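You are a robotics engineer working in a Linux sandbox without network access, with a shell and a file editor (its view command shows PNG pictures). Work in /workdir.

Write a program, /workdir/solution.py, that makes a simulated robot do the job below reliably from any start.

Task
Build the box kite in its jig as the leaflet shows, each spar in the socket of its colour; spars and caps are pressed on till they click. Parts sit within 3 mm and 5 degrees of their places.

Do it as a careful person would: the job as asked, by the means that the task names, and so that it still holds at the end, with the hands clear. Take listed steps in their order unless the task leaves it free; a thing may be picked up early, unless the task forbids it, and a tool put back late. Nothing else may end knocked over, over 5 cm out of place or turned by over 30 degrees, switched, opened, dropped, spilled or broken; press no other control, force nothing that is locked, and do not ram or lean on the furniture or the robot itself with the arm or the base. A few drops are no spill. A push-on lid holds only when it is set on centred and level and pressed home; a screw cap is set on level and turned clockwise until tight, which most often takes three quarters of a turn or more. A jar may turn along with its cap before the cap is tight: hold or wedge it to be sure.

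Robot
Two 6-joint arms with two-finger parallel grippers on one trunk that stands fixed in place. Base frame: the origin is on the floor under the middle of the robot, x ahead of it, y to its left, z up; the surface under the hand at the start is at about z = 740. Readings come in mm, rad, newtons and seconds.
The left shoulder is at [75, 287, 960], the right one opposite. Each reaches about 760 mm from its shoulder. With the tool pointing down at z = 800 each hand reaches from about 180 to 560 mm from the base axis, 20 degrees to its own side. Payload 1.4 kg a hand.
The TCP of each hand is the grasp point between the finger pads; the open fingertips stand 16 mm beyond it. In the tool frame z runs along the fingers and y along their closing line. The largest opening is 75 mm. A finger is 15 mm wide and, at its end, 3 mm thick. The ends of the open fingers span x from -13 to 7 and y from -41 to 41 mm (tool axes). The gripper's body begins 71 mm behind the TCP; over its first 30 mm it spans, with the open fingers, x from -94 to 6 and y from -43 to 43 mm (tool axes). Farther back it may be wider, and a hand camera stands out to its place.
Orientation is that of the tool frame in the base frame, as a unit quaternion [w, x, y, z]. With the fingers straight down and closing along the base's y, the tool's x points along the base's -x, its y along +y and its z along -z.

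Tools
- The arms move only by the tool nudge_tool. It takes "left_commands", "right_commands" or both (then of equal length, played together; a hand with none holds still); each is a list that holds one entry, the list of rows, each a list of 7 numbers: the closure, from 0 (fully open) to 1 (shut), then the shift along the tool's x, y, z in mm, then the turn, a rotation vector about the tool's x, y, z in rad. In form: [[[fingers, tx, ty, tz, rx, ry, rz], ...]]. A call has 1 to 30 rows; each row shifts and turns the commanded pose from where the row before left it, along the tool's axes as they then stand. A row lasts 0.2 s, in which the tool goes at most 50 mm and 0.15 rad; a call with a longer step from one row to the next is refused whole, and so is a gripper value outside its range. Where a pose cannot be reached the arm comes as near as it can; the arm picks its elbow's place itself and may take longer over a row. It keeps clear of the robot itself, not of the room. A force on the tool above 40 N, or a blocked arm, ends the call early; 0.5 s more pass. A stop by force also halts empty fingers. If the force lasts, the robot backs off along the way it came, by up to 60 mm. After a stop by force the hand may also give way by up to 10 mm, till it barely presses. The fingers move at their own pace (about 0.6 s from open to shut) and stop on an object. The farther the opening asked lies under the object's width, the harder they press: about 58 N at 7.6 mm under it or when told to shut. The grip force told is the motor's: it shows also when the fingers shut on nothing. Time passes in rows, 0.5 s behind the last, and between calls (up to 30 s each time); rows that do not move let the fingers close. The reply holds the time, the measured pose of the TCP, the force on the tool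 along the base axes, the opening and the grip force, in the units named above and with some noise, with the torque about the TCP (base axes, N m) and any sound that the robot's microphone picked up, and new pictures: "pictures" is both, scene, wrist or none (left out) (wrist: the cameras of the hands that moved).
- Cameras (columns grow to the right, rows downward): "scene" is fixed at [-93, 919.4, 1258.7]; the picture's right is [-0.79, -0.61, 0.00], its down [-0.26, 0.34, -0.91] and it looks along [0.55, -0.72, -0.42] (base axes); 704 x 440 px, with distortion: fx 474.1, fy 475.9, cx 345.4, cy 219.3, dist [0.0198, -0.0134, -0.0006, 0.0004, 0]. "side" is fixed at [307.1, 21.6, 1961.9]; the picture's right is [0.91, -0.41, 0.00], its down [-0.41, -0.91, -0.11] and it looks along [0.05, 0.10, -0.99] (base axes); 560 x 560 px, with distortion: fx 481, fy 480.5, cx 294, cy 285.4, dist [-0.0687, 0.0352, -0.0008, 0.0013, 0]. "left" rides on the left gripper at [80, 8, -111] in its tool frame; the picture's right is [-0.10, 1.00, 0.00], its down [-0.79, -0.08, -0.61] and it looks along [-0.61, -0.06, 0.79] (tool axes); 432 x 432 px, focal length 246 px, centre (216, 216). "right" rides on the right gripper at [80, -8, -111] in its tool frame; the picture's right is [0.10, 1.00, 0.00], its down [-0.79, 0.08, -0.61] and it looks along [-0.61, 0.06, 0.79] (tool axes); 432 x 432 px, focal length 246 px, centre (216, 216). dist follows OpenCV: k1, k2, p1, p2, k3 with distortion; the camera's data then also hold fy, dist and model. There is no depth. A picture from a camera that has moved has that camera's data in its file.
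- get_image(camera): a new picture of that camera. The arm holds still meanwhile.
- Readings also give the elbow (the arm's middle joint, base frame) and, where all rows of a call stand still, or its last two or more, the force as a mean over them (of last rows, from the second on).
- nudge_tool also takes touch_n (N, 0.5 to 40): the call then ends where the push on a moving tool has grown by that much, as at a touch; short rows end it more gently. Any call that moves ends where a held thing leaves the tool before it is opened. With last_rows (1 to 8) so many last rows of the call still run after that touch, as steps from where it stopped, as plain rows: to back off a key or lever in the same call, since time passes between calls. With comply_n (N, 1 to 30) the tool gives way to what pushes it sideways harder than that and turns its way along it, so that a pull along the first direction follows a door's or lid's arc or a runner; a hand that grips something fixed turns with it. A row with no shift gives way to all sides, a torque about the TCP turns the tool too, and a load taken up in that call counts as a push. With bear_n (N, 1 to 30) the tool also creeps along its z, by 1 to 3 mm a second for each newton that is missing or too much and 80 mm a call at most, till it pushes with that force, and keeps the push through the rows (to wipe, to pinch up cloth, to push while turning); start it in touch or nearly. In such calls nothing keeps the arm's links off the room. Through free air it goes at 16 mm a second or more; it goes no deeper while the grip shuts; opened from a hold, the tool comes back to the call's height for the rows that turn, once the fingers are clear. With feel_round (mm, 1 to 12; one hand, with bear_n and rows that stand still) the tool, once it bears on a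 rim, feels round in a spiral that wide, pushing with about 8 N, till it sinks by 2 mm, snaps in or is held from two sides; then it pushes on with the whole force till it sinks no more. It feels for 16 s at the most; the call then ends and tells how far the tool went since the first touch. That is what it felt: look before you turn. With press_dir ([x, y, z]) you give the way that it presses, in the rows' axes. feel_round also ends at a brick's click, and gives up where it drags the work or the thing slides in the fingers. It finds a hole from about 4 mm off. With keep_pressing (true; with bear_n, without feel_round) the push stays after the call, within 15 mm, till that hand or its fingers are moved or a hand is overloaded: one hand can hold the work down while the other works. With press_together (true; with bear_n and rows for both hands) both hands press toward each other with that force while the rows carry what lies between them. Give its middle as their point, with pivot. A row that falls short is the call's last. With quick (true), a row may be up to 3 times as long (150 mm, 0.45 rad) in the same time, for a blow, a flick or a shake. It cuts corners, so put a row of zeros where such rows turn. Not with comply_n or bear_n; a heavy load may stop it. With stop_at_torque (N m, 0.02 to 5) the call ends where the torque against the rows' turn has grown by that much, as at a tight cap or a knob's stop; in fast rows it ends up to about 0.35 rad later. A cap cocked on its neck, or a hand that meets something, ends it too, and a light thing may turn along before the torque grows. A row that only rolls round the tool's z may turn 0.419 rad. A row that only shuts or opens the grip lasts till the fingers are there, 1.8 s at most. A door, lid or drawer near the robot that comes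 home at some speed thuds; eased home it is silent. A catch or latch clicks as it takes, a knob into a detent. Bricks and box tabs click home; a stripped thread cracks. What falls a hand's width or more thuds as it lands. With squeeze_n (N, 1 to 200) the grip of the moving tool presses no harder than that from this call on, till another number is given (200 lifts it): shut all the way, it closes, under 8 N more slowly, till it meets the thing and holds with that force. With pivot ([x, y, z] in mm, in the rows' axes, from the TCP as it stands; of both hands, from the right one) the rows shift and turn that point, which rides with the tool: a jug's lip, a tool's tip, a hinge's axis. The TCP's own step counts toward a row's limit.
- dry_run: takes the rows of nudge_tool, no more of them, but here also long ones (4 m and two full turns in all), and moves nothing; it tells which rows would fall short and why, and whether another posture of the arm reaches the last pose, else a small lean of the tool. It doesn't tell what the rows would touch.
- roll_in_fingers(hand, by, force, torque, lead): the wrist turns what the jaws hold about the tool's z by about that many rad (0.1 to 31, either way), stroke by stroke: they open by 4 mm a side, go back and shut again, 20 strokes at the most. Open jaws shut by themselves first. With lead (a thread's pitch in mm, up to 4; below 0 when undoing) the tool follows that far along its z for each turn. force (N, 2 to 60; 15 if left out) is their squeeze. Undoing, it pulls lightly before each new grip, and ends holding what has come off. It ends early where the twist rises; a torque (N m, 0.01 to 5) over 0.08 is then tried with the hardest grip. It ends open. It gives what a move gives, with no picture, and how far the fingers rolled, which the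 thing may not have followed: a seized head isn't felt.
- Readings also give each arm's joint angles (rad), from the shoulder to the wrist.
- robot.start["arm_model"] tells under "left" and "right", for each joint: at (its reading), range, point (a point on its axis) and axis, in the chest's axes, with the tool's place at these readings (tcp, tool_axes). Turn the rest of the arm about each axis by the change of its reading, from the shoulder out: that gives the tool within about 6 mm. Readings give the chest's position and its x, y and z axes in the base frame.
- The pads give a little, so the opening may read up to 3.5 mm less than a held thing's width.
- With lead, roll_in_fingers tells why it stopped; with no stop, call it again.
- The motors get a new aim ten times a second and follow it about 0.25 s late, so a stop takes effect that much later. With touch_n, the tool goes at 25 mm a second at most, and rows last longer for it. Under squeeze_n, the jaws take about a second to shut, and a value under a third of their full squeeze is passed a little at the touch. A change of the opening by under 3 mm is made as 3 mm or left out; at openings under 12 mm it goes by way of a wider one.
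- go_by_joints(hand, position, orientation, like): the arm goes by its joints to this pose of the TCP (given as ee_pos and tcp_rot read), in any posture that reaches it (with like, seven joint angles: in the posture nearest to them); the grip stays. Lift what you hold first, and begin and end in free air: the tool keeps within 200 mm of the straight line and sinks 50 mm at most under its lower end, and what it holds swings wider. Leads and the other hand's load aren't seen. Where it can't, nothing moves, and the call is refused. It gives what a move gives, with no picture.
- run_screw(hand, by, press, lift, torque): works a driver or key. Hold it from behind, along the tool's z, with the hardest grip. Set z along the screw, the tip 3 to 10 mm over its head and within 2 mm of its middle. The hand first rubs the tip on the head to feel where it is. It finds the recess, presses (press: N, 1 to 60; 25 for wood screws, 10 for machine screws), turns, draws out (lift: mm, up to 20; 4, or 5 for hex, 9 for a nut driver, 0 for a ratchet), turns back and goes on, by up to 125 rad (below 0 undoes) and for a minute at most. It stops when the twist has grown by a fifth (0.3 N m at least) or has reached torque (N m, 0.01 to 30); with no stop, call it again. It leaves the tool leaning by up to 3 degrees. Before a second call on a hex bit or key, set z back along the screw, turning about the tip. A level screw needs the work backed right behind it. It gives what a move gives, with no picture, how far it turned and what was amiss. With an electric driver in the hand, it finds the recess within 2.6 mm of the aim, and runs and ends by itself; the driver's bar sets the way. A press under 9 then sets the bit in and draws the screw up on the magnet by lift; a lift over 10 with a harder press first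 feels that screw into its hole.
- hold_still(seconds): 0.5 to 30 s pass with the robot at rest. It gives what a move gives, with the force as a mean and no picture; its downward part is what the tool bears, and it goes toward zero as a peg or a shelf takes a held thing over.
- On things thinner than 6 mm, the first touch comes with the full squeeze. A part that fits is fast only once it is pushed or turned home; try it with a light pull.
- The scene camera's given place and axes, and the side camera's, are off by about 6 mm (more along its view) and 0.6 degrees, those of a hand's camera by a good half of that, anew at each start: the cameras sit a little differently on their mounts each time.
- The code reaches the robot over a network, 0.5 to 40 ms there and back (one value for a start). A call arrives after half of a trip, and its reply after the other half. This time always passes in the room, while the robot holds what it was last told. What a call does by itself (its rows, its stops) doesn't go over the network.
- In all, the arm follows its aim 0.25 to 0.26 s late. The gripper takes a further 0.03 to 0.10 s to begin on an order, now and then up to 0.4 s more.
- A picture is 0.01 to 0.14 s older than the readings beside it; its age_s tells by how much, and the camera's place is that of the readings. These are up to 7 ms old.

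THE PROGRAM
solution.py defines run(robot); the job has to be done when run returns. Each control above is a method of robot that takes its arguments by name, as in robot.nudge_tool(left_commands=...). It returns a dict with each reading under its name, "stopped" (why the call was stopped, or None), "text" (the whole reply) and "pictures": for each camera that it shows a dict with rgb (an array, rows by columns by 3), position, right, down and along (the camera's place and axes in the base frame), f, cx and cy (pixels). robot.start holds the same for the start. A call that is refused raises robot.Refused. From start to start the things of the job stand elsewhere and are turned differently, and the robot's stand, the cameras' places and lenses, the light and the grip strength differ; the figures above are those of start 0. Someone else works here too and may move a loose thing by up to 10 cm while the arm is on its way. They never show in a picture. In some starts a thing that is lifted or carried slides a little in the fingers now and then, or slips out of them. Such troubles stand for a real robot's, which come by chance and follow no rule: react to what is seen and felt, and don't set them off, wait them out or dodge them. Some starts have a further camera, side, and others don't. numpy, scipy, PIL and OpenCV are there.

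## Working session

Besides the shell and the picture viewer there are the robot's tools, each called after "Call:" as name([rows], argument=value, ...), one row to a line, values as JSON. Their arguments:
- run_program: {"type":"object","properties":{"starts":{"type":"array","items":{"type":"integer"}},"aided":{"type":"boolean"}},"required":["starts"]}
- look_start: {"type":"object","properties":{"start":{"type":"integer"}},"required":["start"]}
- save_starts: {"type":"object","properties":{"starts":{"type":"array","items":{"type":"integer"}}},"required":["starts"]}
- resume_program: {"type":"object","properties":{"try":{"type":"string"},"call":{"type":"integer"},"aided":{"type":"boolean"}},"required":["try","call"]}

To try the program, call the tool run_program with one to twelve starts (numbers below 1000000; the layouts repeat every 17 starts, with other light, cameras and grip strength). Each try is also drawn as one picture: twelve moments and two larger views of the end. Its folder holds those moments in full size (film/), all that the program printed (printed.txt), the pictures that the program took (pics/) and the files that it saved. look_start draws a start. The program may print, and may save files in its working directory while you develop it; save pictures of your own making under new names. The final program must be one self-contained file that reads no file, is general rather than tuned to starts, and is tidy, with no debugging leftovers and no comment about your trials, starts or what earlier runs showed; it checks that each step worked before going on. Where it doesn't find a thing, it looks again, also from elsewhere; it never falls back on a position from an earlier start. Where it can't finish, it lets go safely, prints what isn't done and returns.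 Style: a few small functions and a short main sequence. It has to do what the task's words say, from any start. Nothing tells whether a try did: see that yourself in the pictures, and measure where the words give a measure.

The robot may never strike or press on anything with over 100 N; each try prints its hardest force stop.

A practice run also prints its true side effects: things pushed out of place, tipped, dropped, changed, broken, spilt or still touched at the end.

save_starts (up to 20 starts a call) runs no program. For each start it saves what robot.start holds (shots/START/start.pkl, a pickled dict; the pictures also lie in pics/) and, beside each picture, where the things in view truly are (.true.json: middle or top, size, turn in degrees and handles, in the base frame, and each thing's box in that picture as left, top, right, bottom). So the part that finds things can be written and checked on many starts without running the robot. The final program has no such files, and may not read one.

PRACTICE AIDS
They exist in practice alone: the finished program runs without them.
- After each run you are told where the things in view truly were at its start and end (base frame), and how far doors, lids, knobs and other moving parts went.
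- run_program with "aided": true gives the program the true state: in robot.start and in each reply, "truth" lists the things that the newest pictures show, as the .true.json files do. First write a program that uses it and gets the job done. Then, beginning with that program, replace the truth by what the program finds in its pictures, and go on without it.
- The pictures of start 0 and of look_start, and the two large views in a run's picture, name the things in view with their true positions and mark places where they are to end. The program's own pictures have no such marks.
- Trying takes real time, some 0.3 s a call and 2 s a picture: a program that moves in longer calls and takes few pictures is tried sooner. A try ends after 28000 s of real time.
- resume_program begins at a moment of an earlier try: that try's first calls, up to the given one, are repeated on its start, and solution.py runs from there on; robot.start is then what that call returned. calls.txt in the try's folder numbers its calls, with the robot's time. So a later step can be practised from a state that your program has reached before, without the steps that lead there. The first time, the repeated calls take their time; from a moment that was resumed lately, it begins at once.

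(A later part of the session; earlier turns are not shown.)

```bash
cd /workdir; for d in runs/033_*; do echo $d $(stat -c %y $d/solution.py | cut -c12-19) $(stat -c %y $d/log.txt | cut -c12-19) $(tail -1 $d/log.txt | cut -c1-60) $(tail -1 $d/calls.txt); done; ls runs/029_start20 runs/029_start23
```

```text
runs/033_start18 11:00:41 11:17:06 MARK end call 329 wall 984 cpu 101 329 967.5 s nudge_tool
runs/033_start19 11:00:42 11:50:17 MARK end call 965 wall 2974 cpu 193 965 2674.2 s nudge_tool
runs/033_start20 11:00:18 11:14:35 MARK spar 4 call 308 wall 855 cpu 88 308 866.5 s nudge_tool
runs/033_start21 11:00:42 11:48:30 MARK end call 1118 wall 2867 cpu 214 1118 3042.2 s nudge_tool
runs/033_start23 11:00:29 11:52:28 MARK end call 1002 wall 3117 cpu 180 1002 2745.7 s nudge_tool
runs/033_start24 11:00:19 11:52:52 MARK end call 1083 wall 3151 cpu 194 1083 2951.0 s nudge_tool
runs/033_start26 11:00:30 11:49:18 MARK end call 958 wall 2926 cpu 186 958 2635.6 s nudge_tool
runs/033_start27 11:00:19 11:47:42 MARK end call 914 wall 2842 cpu 172 914 2522.1 s nudge_tool
runs/033_start30 11:00:29 11:59:44 MARK end call 1176 wall 3553 cpu 229 1176 3236.9 s nudge_tool
runs/033_start31 11:00:19 11:52:48 MARK end call 1122 wall 3148 cpu 193 1122 2979.1 s nudge_tool
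runs/033_start32 11:00:40 11:49:10 MARK end call 968 wall 2909 cpu 188 968 2685.8 s nudge_tool
runs/033_start33 11:00:29 11:47:35 MARK end call 969 wall 2824 cpu 188 969 2667.0 s nudge_tool
runs/029_start20:
calls.txt
film.png
log.txt
marks.pkl
printed.txt
solution.py

runs/029_start23:
calls.txt
dev.pkl
film.png
log.txt
marks.pkl
printed.txt
solution.py
```

```bash
cd /workdir; sed -n 120,138p runs/033_start18/calls.txt | tr '\n' ';'; echo; sed -n 1018,1036p runs/033_start30/calls.txt | tr '\n' ';'; echo; sed -n 466,480p runs/033_start30/calls.txt | tr '\n' ';'; echo; sed -n 181p runs/033_start30/log.txt
for d in runs/033_*; do echo $d $(awk '/^(red|blue|green|yellow) spar|^cap /{k=$1 $2; l=$NF} /^  push/&&$2>4||/^  push 3/{printf "%s:%d@%d ", substr(k,1,1), $2, l}' $d/log.txt); done; grep secure runs/033_start21/log.txt
```

```text
120 397.3 s nudge_tool;121 399.2 s nudge_tool;122 401.5 s nudge_tool;123 403.5 s nudge_tool;124 406.0 s nudge_tool;125 407.9 s nudge_tool;126 410.5 s nudge_tool;127 414.2 s nudge_tool;128 420.0 s nudge_tool;129 420.9 s nudge_tool;130 422.3 s nudge_tool;131 423.6 s nudge_tool;132 424.9 s nudge_tool;133 426.2 s nudge_tool;134 427.6 s nudge_tool;135 429.4 s nudge_tool;136 430.2 s go_by_joints;137 435.7 s nudge_tool;138 439.8 s nudge_tool;
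1018 2850.3 s nudge_tool;1019 2851.1 s nudge_tool;1020 2854.3 s nudge_tool;1021 2857.0 s nudge_tool;1022 2859.9 s nudge_tool;1023 2866.6 s nudge_tool;1024 2867.3 s nudge_tool;1025 2868.3 s nudge_tool;1026 2869.6 s nudge_tool;1027 2871.0 s nudge_tool;1028 2872.3 s nudge_tool;1029 2873.6 s nudge_tool;1030 2875.0 s nudge_tool;1031 2876.3 s nudge_tool;1032 2877.7 s nudge_tool;1033 2879.5 s nudge_tool;1034 2880.2 s go_by_joints;1035 2886.7 s nudge_tool;1036 2893.1 s nudge_tool;
466 1294.6 s nudge_tool;467 1296.0 s nudge_tool;468 1297.5 s nudge_tool;469 1299.0 s nudge_tool;470 1300.4 s nudge_tool;471 1301.7 s nudge_tool;472 1309.5 s nudge_tool;473 1315.3 s nudge_tool;474 1318.4 s nudge_tool;475 1319.3 s nudge_tool;476 1320.0 s go_by_joints;477 1324.9 s nudge_tool;478 1331.3 s nudge_tool;479 1337.2 s nudge_tool;480 1337.9 s nudge_tool;
cap right -1.3 [ 289. -274.  749.] [ 65.   65.  227.5] [-8.  0. 16.] 60.0
runs/033_start18
runs/033_start19 b:15@60 g:12@60 y:12@40 r:18@50 c:15@90 c:15@80 c:15@90 c:15@90
runs/033_start20 b:9@50 g:18@50 r:12@50 y:15@60
runs/033_start21 g:15@50 b:18@60 y:18@30 r:18@50 c:12@70 c:15@90 c:18@60
runs/033_start23 b:12@70 g:12@60 y:12@50 c:18@60 c:15@70 c:15@100 c:15@80
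runs/033_start24 b:15@70 r:15@60 y:12@50 c:12@100 c:15@90 c:15@100 c:15@60
runs/033_start26 g:12@30 b:12@50 r:15@30 y:18@30 c:15@70 c:15@70 c:18@90 c:12@80
runs/033_start27 g:15@60 r:9@60 y:15@60 c:12@90 c:15@60 c:12@90 c:12@70
runs/033_start30 g:18@40 b:12@60 r:18@40 y:18@30 c:15@90 c:12@90 c:18@60 c:15@70
runs/033_start31 g:15@60 r:18@60 y:12@60 c:15@70 c:18@60 c:18@90 c:15@70
runs/033_start32 g:12@50 b:12@60 r:18@40 y:12@40 c:12@80 c:15@60 c:15@80 c:15@60
runs/033_start33 b:15@50 g:18@60 r:15@50 y:12@40 c:15@90 c:15@60 c:18@100 c:3@70
  secure cap [ 659. -205.  749.] 5.4 3.3
MARK secure 1 call 89 wall 441 cpu 60
  secure cap [762. -47. 750.] None None
MARK secure 2 call 89 wall 448 cpu 62
  secure cap [ 659. -205.  749.] 3.3 3.3
  secure cap [ 657. -210.  748.] 4.5 4.5
MARK secure 7 call 339 wall 952 cpu 99
  secure cap [762. -47. 750.] None None
MARK secure 8 call 383 wall 1055 cpu 109
  secure cap [ 706. -290.  748.] 4.9 4.9
  secure cap [ 704. -288.  748.] None None
MARK secure 10 call 486 wall 1259 cpu 134
  secure cap [ 704. -288.  748.] None None
MARK secure 15 call 665 wall 1717 cpu 166
  secure cap [ 704. -288.  748.] None None
MARK secure 17 call 710 wall 1842 cpu 173
```

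```bash
cd /workdir; cat runs/033_*/log.txt | grep '^trouble' | sort | uniq -c | sort -rn; grep -B2 'not seen in its place' runs/033_*/log.txt | grep relook | cut -c10-200; cat dev/x11.py dev/build.sh dev/ed.py
```

```text
     17 trouble: the cap lies otherwise than it seemed
      5 trouble: there is no place to lay the red spar
      3 trouble: the yellow cell is not seen in its place
      3 trouble: the right arm was stopped
      2 trouble: the tube is not seen in its place
      2 trouble: the cap is not seen in its place
      1 trouble: there is no place to lay the green spar
      1 trouble: the right arm does not reach that far
      1 trouble: the red spar does not go on
      1 trouble: the red cell is not seen in its place
      1 trouble: the green spar does not go on
      1 trouble: no cap is within reach
start19/log.txt-  relook 3 [ 0.9 -0.7 -1.2] [-4.3 -8.5 -1.5] 0.48 73 [ 0.9 -0.7 -1.2] 0.0 36
start21/log.txt-  relook 3 [-0.6  0.1  0.1] [-0.8  0.4 -0.4] 0.7 94 [-0.7 -0.2  0.1] 0.31 36
start23/log.txt-  relook 3 [ 2.  -1.6 -0.4] [-0.   0.  -0.3] 0.08 1035 [ 2.2 -1.7 -0.6] 0.12 324
start24/log.txt-  relook 3 [-0.4 -0.4  0.7] [-0.1  0.2  0. ] 0.46 738 [-0.1  0.   1.1] 0.11 300
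start26/log.txt-  relook 3 [-0.9  0.1  0.1] [-0.   0.3 -2.8] 0.86 132 [-0.9  0.1  0.1] 0.0 0
start30/log.txt-  relook 3 [-8.6  0.2 -0.4] [-0.  -0.  -1.7] 0.13 1226 [-8.4  0.1 -0.4] 0.13 394
start30/log.txt-  relook 3 [-1.3  1.6 -1.7] [-0.2  0.1  0.1] 0.78 196 [-1.3  1.5 -2.1] 0.38 64
start31/log.txt-  relook 3 [-0.8  8.3 -1.1] [-0. -0.  4.] 0.09 948 [-1.1  8.  -1. ] 0.11 259
def run(robot):
    bench=resume(robot,'031_start7','secure 0')
    for a in bench.arms: a.rest()
    account_for_parts(bench)
    build_in(bench,*STEPS[0])
    move_closer(bench,any_pick(bench,bench.loose('cap'),bench.scene()),bench.scene())
    finish(bench)
#!/bin/bash
# build.sh [experiment.py]  -> dev solution;  build.sh final -> clean solution
cd /workdir
python3 - "$1" <<'P'
import glob,sys
x=sys.argv[1]
fs=sorted(glob.glob('src/[0-9]*.py'))
s='\n\n'.join(open(f).read() for f in fs)
if x!='final':
    if x: s+='\n\n'+open('dev/'+x).read()
    s+=open('dev/tail.py').read()
else: s=''.join(l for l in s.splitlines(True) if not l.rstrip().endswith('# dev'))
compile(s,'solution.py','exec');open('solution.py','w').write(s);print(len(s.splitlines()),'lines')
P
import glob
def sub(f,*pairs):
    p=glob.glob('/workdir/src/'+f+'*.py')[0] if not f.startswith('/') else f
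    s=open(p).read()
    for a,b in zip(pairs[::2],pairs[1::2]):
        if isinstance(a,tuple):
            i=s.index(a[0]);j=s.index(a[1],i) if a[1] else len(s);s=s[:i]+b+s[j:]
        else:
            assert s.count(a)==1,(s.count(a),a);s=s.replace(a,b)
    open(p,'w').write(s)
```

```bash
cd /workdir; cp -r src src_033; cat > solution.py <<'E'
import cv2, numpy as np
def run(robot):
    print(robot.start['text'])
    for c in ('scene','side','left','right'):
        try:
            r=robot.get_image(camera=c); cv2.imwrite('v_%s.png'%c, r['pictures'][c]['rgb'][...,::-1])
        except robot.Refused as e: print(c,e)
    r=robot.hold_still(seconds=1);print(r['text'])
E
```

```text
(no output)
```

Call:
resume_program(try="033_start30", call=474, aided=true)

```text
start 30: the program ran to its end; ended at 1320 s after 5 calls; force stops 0; side effects: bk cap1 is still touched; picture: runs/034_start30/film.png
truly, at the start (base frame, mm): spacer tube middle [394.0, -117.0, 778.0], turned -88.0 degrees; spacer tube middle [395.0, -161.0, 778.0], turned -88.0 degrees; spacer tube middle [397.0, -205.0, 778.0], turned -88.0 degrees; spacer tube middle [398.0, -249.0, 778.0], turned -88.0 degrees; red sail cell middle [360.0, 259.0, 777.0], turned -80.0 degrees; yellow sail cell middle [581.0, 262.0, 777.0], turned 104.0 degrees; head cross middle [438.0, 458.0, 748.0], turned -19.0 degrees; red long spar middle [518.0, -127.0, 876.0], turned -91.0 degrees; end cap middle [324.0, -41.0, 749.0], turned 97.0 degrees; yellow long spar middle [516.0, -215.0, 876.0], turned -91.0 degrees; end cap middle [718.0, -133.0, 748.0], turned 170.0 degrees; green long spar middle [519.0, -83.0, 876.0], turned -91.0 degrees; end cap middle [600.0, -61.0, 749.0],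 turned -128.0 degrees; blue long spar middle [517.0, -171.0, 876.0], turned -91.0 degrees; end cap middle [289.0, -275.0, 748.0], turned -6.0 degrees; green rung middle [376.0, -456.0, 782.0], turned -90.0 degrees
truly, at the end (base frame, mm): spacer tube middle [394.0, -117.0, 778.0], turned -88.0 degrees; spacer tube middle [395.0, -161.0, 778.0], turned -88.0 degrees; spacer tube middle [397.0, -205.0, 778.0], turned -88.0 degrees; spacer tube middle [398.0, -249.0, 778.0], turned -88.0 degrees; red sail cell middle [344.0, 316.0, 777.0], turned -80.0 degrees; yellow sail cell middle [581.0, 262.0, 777.0], turned 104.0 degrees; head cross middle [438.0, 458.0, 748.0], turned -19.0 degrees; red long spar middle [405.0, 129.0, 881.0], turned -52.0 degrees; end cap middle [324.0, -41.0, 749.0], turned 97.0 degrees; yellow long spar middle [405.0, -1.0, 881.0], turned -79.0 degrees; end cap middle [577.0, -208.0, 749.0], turned -34.0 degrees; green long spar middle [535.0, 0.0, 881.0], turned -48.0 degrees; end cap middle [473.0, -306.0, 748.0], turned 6.0 degrees; blue long spar middle [535.0, 130.0, 881.0], turned -84.0 degrees; end cap middle [289.0, -275.0, 748.0], turned -6.0 degrees; spar stand middle [512.0, -149.0, 768.0], turned -91.0 degrees
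t: 1318.4
left_ee_pos: [229.8, 513.6, 1119.8]
left_tcp_rot: [0.272, -0.427, 0.853, 0.127]
left_wrist_force: [1.9, 1.4, 3.5]
left_wrist_torque: [-0.04, 0.02, -0.03]
left_finger_gap: 74.9
left_finger_force: 0.0
left_joint angles: [-0.906, -0.255, 0.0, 1.541, 1.246, 1.567, 0.023]
left_elbow: [30.8, 262.9, 1215.0]
right_ee_pos: [581.9, -203.3, 769.0]
right_tcp_rot: [0.138, 0.341, 0.929, -0.047]
right_wrist_force: [-3.6, -0.2, 5.6]
right_wrist_torque: [-0.03, 0.13, -0.01]
right_finger_gap: 13.7
right_finger_force: 58.9
right_joint angles: [0.19, 1.183, 0.0, 0.812, 0.955, 1.791, 0.871]
right_elbow: [320.0, -249.9, 1059.9]
right joints allow a turn about the tool's z of: [1.047, -2.967]
chest position: [0.1, 0.1, 959.8]
chest axes: [[1.0, 0.0, 0.0001], [0.0, 1.0, 0.0], [-0.0001, 0.0, 1.0]]
t: 1320.1
left_ee_pos: [229.8, 513.6, 1119.8]
left_tcp_rot: [0.272, -0.427, 0.853, 0.127]
left_wrist_force: [1.5, 1.2, 3.2]
left_mean force: [1.57, 1.12, 2.68]
left_wrist_torque: [-0.06, 0.03, 0.0]
left_finger_gap: 74.9
left_finger_force: 0.1
left_joint angles: [-0.906, -0.255, 0.0, 1.541, 1.246, 1.567, 0.023]
left_elbow: [30.8, 262.9, 1215.0]
right_ee_pos: [581.9, -203.3, 769.0]
right_tcp_rot: [0.138, 0.341, 0.929, -0.047]
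right_wrist_force: [-3.0, 0.2, 5.4]
right_mean force: [-3.05, 0.11, 5.93]
right_wrist_torque: [0.02, 0.08, 0.03]
right_finger_gap: 13.7
right_finger_force: 59.1
right_joint angles: [0.19, 1.183, 0.0, 0.812, 0.955, 1.791, 0.871]
right_elbow: [320.0, -249.9, 1059.9]
chest position: [0.1, 0.1, 959.8]
chest axes: [[1.0, 0.0, 0.0001], [0.0, 1.0, 0.0], [-0.0001, 0.0, 1.0]]
```

```bash
cd /workdir; ls runs/034_start30 runs/034_start30/pics; python3 -c "
import cv2,numpy as np
a=cv2.imread('runs/034_start30/v_scene.png');b=cv2.imread('runs/034_start30/v_right.png')[::-1,::-1]
a=cv2.resize(a[60:280,230:560],None,fx=2.5,fy=2.5,interpolation=cv2.INTER_CUBIC);b=cv2.resize(b,(550,550))
cv2.imwrite('pics/a.png',np.hstack([a,b]))"
```

```text
runs/034_start30:
calls.txt
film
film.png
pics
printed.txt
solution.py
v_left.png
v_right.png
v_scene.png
v_side.png

runs/034_start30/pics:
530_scene.json
530_scene.png
531_side.json
531_side.png
532_left.json
532_left.png
533_right.json
533_right.png
```

View /workdir/pics/a.png

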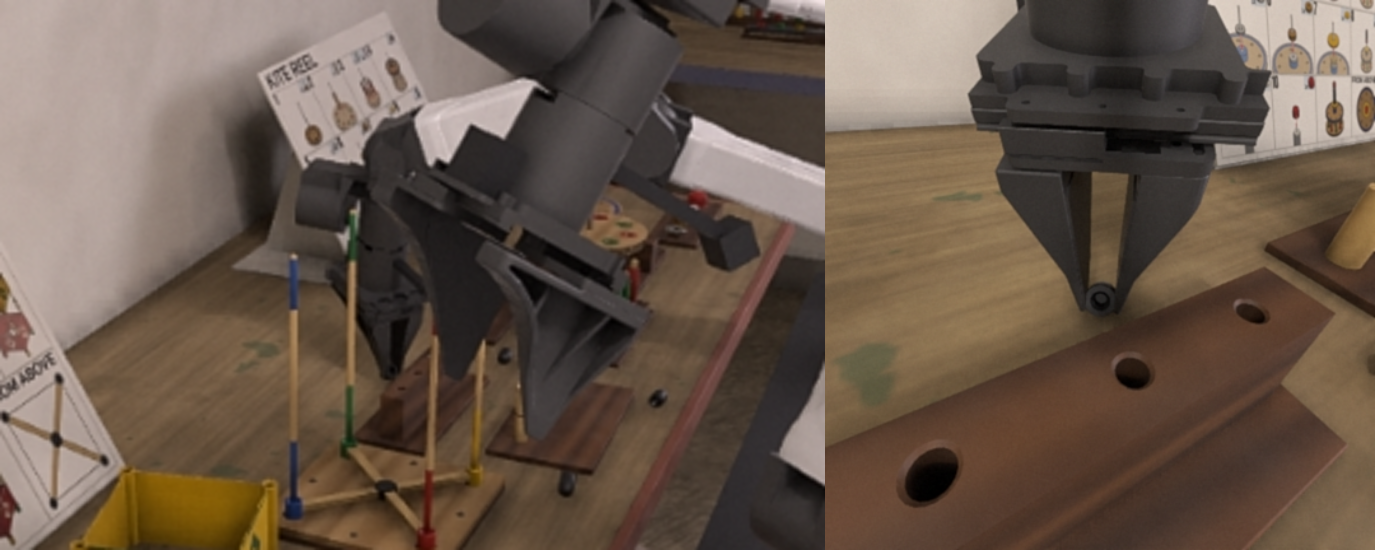

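```bash
cd /workdir; cat > solution.py <<'E'
import cv2, numpy as np
def run(robot):
    for op in (17.7,22,38):
        r=robot.nudge_tool(right_commands=[[[1-op/75,0,0,0,0,0,0]]*3],pictures='wrist')
        print(' | '.join(l for l in r['text'].split('\n') if not l.startswith(('left','chest','right_elbow','right_joint'))))
E
```

```text
(no output)
```

Call:
resume_program(try="033_start30", call=474, aided=false)

```text
start 30: the program ran to its end; ended at 1322 s after 3 calls; force stops 1, the hardest at 40 N; side effects: none; picture: runs/035_start30/film.png
truly, at the start (base frame, mm): spacer tube middle [394.0, -117.0, 778.0], turned -88.0 degrees; spacer tube middle [395.0, -161.0, 778.0], turned -88.0 degrees; spacer tube middle [397.0, -205.0, 778.0], turned -88.0 degrees; spacer tube middle [398.0, -249.0, 778.0], turned -88.0 degrees; red sail cell middle [360.0, 259.0, 777.0], turned -80.0 degrees; yellow sail cell middle [581.0, 262.0, 777.0], turned 104.0 degrees; head cross middle [438.0, 458.0, 748.0], turned -19.0 degrees; red long spar middle [518.0, -127.0, 876.0], turned -91.0 degrees; end cap middle [324.0, -41.0, 749.0], turned 97.0 degrees; yellow long spar middle [516.0, -215.0, 876.0], turned -91.0 degrees; end cap middle [718.0, -133.0, 748.0], turned 170.0 degrees; green long spar middle [519.0, -83.0, 876.0], turned -91.0 degrees; end cap middle [600.0, -61.0, 749.0], turned -128.0 degrees; blue long spar middle [517.0, -171.0, 876.0], turned -91.0 degrees; end cap middle [289.0, -275.0, 748.0], turned -6.0 degrees; green rung middle [376.0, -456.0, 782.0], turned -90.0 degrees
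truly, at the end (base frame, mm): spacer tube middle [394.0, -117.0, 778.0], turned -88.0 degrees; spacer tube middle [395.0, -161.0, 778.0], turned -88.0 degrees; spacer tube middle [397.0, -205.0, 778.0], turned -88.0 degrees; spacer tube middle [398.0, -249.0, 778.0], turned -88.0 degrees; red sail cell middle [344.0, 316.0, 777.0], turned -80.0 degrees; yellow sail cell middle [581.0, 262.0, 777.0], turned 104.0 degrees; head cross middle [438.0, 458.0, 748.0], turned -19.0 degrees; red long spar middle [405.0, 129.0, 881.0], turned -52.0 degrees; end cap middle [324.0, -41.0, 749.0], turned 97.0 degrees; yellow long spar middle [405.0, -1.0, 881.0], turned -79.0 degrees; end cap middle [571.0, -207.0, 748.0], turned -128.0 degrees; green long spar middle [535.0, 0.0, 881.0], turned -48.0 degrees; end cap middle [473.0, -306.0, 748.0], turned 6.0 degrees; blue long spar middle [535.0, 130.0, 881.0], turned -84.0 degrees; end cap middle [289.0, -275.0, 748.0], turned -6.0 degrees; spar stand middle [510.0, -149.0, 768.0], turned -92.0 degrees
t: 1319.3 | right_ee_pos: [579.8, -203.0, 763.1] | right_tcp_rot: [0.132, 0.34, 0.93, -0.049] | right_wrist_force: [1.0, 0.8, 2.3] | right_mean force: [-6.33, -0.66, 5.61] | right_wrist_torque: [0.05, 0.11, 0.01] | right_finger_gap: 17.6 | right_finger_force: 0.0 | right joints allow a turn about the tool's z of: [1.047, -2.967] | stops so far: 1, the hardest at 40 N | stopped in row 2 (right hand): the force on the tool passed its limit at 40 N (the readings are from after the stop); the commanded pose is now the measured one
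t: 1320.6 | right_ee_pos: [578.9, -203.9, 763.4] | right_tcp_rot: [0.131, 0.338, 0.93, -0.051] | right_wrist_force: [4.2, 1.7, 1.2] | right_mean force: [3.81, 0.69, 2.19] | right_wrist_torque: [0.04, -0.06, 0.02] | right_finger_gap: 21.6 | right_finger_force: 0.0 | right joints allow a turn about the tool's z of: [1.047, -2.967] | stops so far: 1, the hardest at 40 N
t: 1322.0 | right_ee_pos: [578.1, -205.9, 764.1] | right_tcp_rot: [0.131, 0.337, 0.931, -0.057] | right_wrist_force: [0.1, 0.3, 1.6] | right_mean force: [-0.14, -0.23, 0.73] | right_wrist_torque: [-0.06, 0.06, -0.02] | right_finger_gap: 37.4 | right_finger_force: 0.0 | right joints allow a turn about the tool's z of: [1.047, -2.967] | stops so far: 1, the hardest at 40 N
```

```bash
cd /workdir; sed -n 1008,1024p runs/033_start30/calls.txt | tr '\n' ';'; cat > solution.py <<'E'
import cv2, numpy as np
def run(robot):
    print(' | '.join(l for l in robot.start['text'].split('\n') if not l.startswith(('chest'))))
    for c in ('scene','side','left','right'):
        try:
            r=robot.get_image(camera=c); cv2.imwrite('v_%s.png'%c, r['pictures'][c]['rgb'][...,::-1])
        except robot.Refused as e: print(c,e)
E
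```

```text
1008 2819.1 s nudge_tool;1009 2820.6 s nudge_tool;1010 2824.8 s nudge_tool;1011 2831.4 s nudge_tool;1012 2832.1 s nudge_tool;1013 2837.3 s nudge_tool;1014 2839.2 s nudge_tool;1015 2839.9 s nudge_tool;1016 2845.8 s nudge_tool;1017 2846.6 s nudge_tool;1018 2850.3 s nudge_tool;1019 2851.1 s nudge_tool;1020 2854.3 s nudge_tool;1021 2857.0 s nudge_tool;1022 2859.9 s nudge_tool;1023 2866.6 s nudge_tool;1024 2867.3 s nudge_tool;
```

Call:
resume_program(try="033_start30", call=1019, aided=false)

```text
start 30: the program ran to its end; ended at 2851 s after 4 calls; force stops 1, the hardest at 40 N; side effects: bk cap3 is still touched; picture: runs/036_start30/film.png
truly, at the start (base frame, mm): spacer tube middle [394.0, -117.0, 778.0], turned -88.0 degrees; spacer tube middle [395.0, -161.0, 778.0], turned -88.0 degrees; spacer tube middle [397.0, -205.0, 778.0], turned -88.0 degrees; spacer tube middle [398.0, -249.0, 778.0], turned -88.0 degrees; red sail cell middle [360.0, 259.0, 777.0], turned -80.0 degrees; yellow sail cell middle [581.0, 262.0, 777.0], turned 104.0 degrees; head cross middle [438.0, 458.0, 748.0], turned -19.0 degrees; red long spar middle [518.0, -127.0, 876.0], turned -91.0 degrees; end cap middle [324.0, -41.0, 749.0], turned 97.0 degrees; yellow long spar middle [516.0, -215.0, 876.0], turned -91.0 degrees; end cap middle [718.0, -133.0, 748.0], turned 170.0 degrees; green long spar middle [519.0, -83.0, 876.0], turned -91.0 degrees; end cap middle [600.0, -61.0, 749.0], turned -128.0 degrees; blue long spar middle [517.0, -171.0, 876.0], turned -91.0 degrees; end cap middle [289.0, -275.0, 748.0], turned -6.0 degrees; green rung middle [376.0, -456.0, 782.0], turned -90.0 degrees
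truly, at the end (base frame, mm): spacer tube middle [534.0, 130.0, 875.0], turned -124.0 degrees; spacer tube middle [405.0, 129.0, 875.0], turned -127.0 degrees; spacer tube middle [405.0, 0.0, 875.0], turned -48.0 degrees; red sail cell middle [470.0, 65.0, 807.0], turned 0.0 degrees; yellow sail cell middle [470.0, 64.0, 942.0], turned 90.0 degrees; head cross middle [470.0, 64.0, 988.0], turned -90.0 degrees; end cap middle [404.0, 129.0, 1008.0], turned -160.0 degrees; yellow long spar middle [405.0, -1.0, 881.0], turned -79.0 degrees; end cap middle [572.0, -206.0, 748.0], turned 143.0 degrees; end cap middle [535.0, 0.0, 1008.0], turned -113.0 degrees; blue long spar middle [534.0, 130.0, 881.0], turned -84.0 degrees; end cap middle [529.0, 128.0, 1028.0], turned 49.0 degrees; foot cross middle [470.0, 65.0, 759.0], turned -90.0 degrees; spar stand middle [512.0, -149.0, 768.0], turned -91.0 degrees; leaflet middle [827.0, 311.0, 873.0], turned -89.0 degrees; parts board middle [366.0, -179.0, 752.0], turned -87.0 degrees
t: 2851.3 | left_ee_pos: [522.0, 201.9, 1072.9] | left_tcp_rot: [0.583, 0.602, 0.526, -0.149] | left_wrist_force: [1.5, 0.5, -0.5] | left_mean force: [1.01, 0.06, -1.35] | left_wrist_torque: [0.0, -0.02, 0.03] | left_finger_gap: 74.9 | left_finger_force: 0.0 | left_joint angles: [-0.066, 0.161, 0.0, 1.742, 0.302, 0.485, -1.18] | left_elbow: [121.9, 303.9, 1220.9] | right_ee_pos: [512.1, 130.8, 1055.9] | right_tcp_rot: [0.501, -0.191, 0.831, 0.15] | right_wrist_force: [-0.3, 0.7, 0.2] | right_mean force: [-0.47, 0.25, 0.61] | right_wrist_torque: [-0.01, 0.01, -0.04] | right_finger_gap: 14.8 | right_finger_force: 59.0 | right_joint angles: [0.819, 0.679, 0.0, 0.974, 0.407, 1.838, 0.204] | right_elbow: [187.0, -164.0, 1166.2] | left joints allow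 a turn about the tool's z of: [0.873, -3.316] | stops so far: 1, the hardest at 40 N
```

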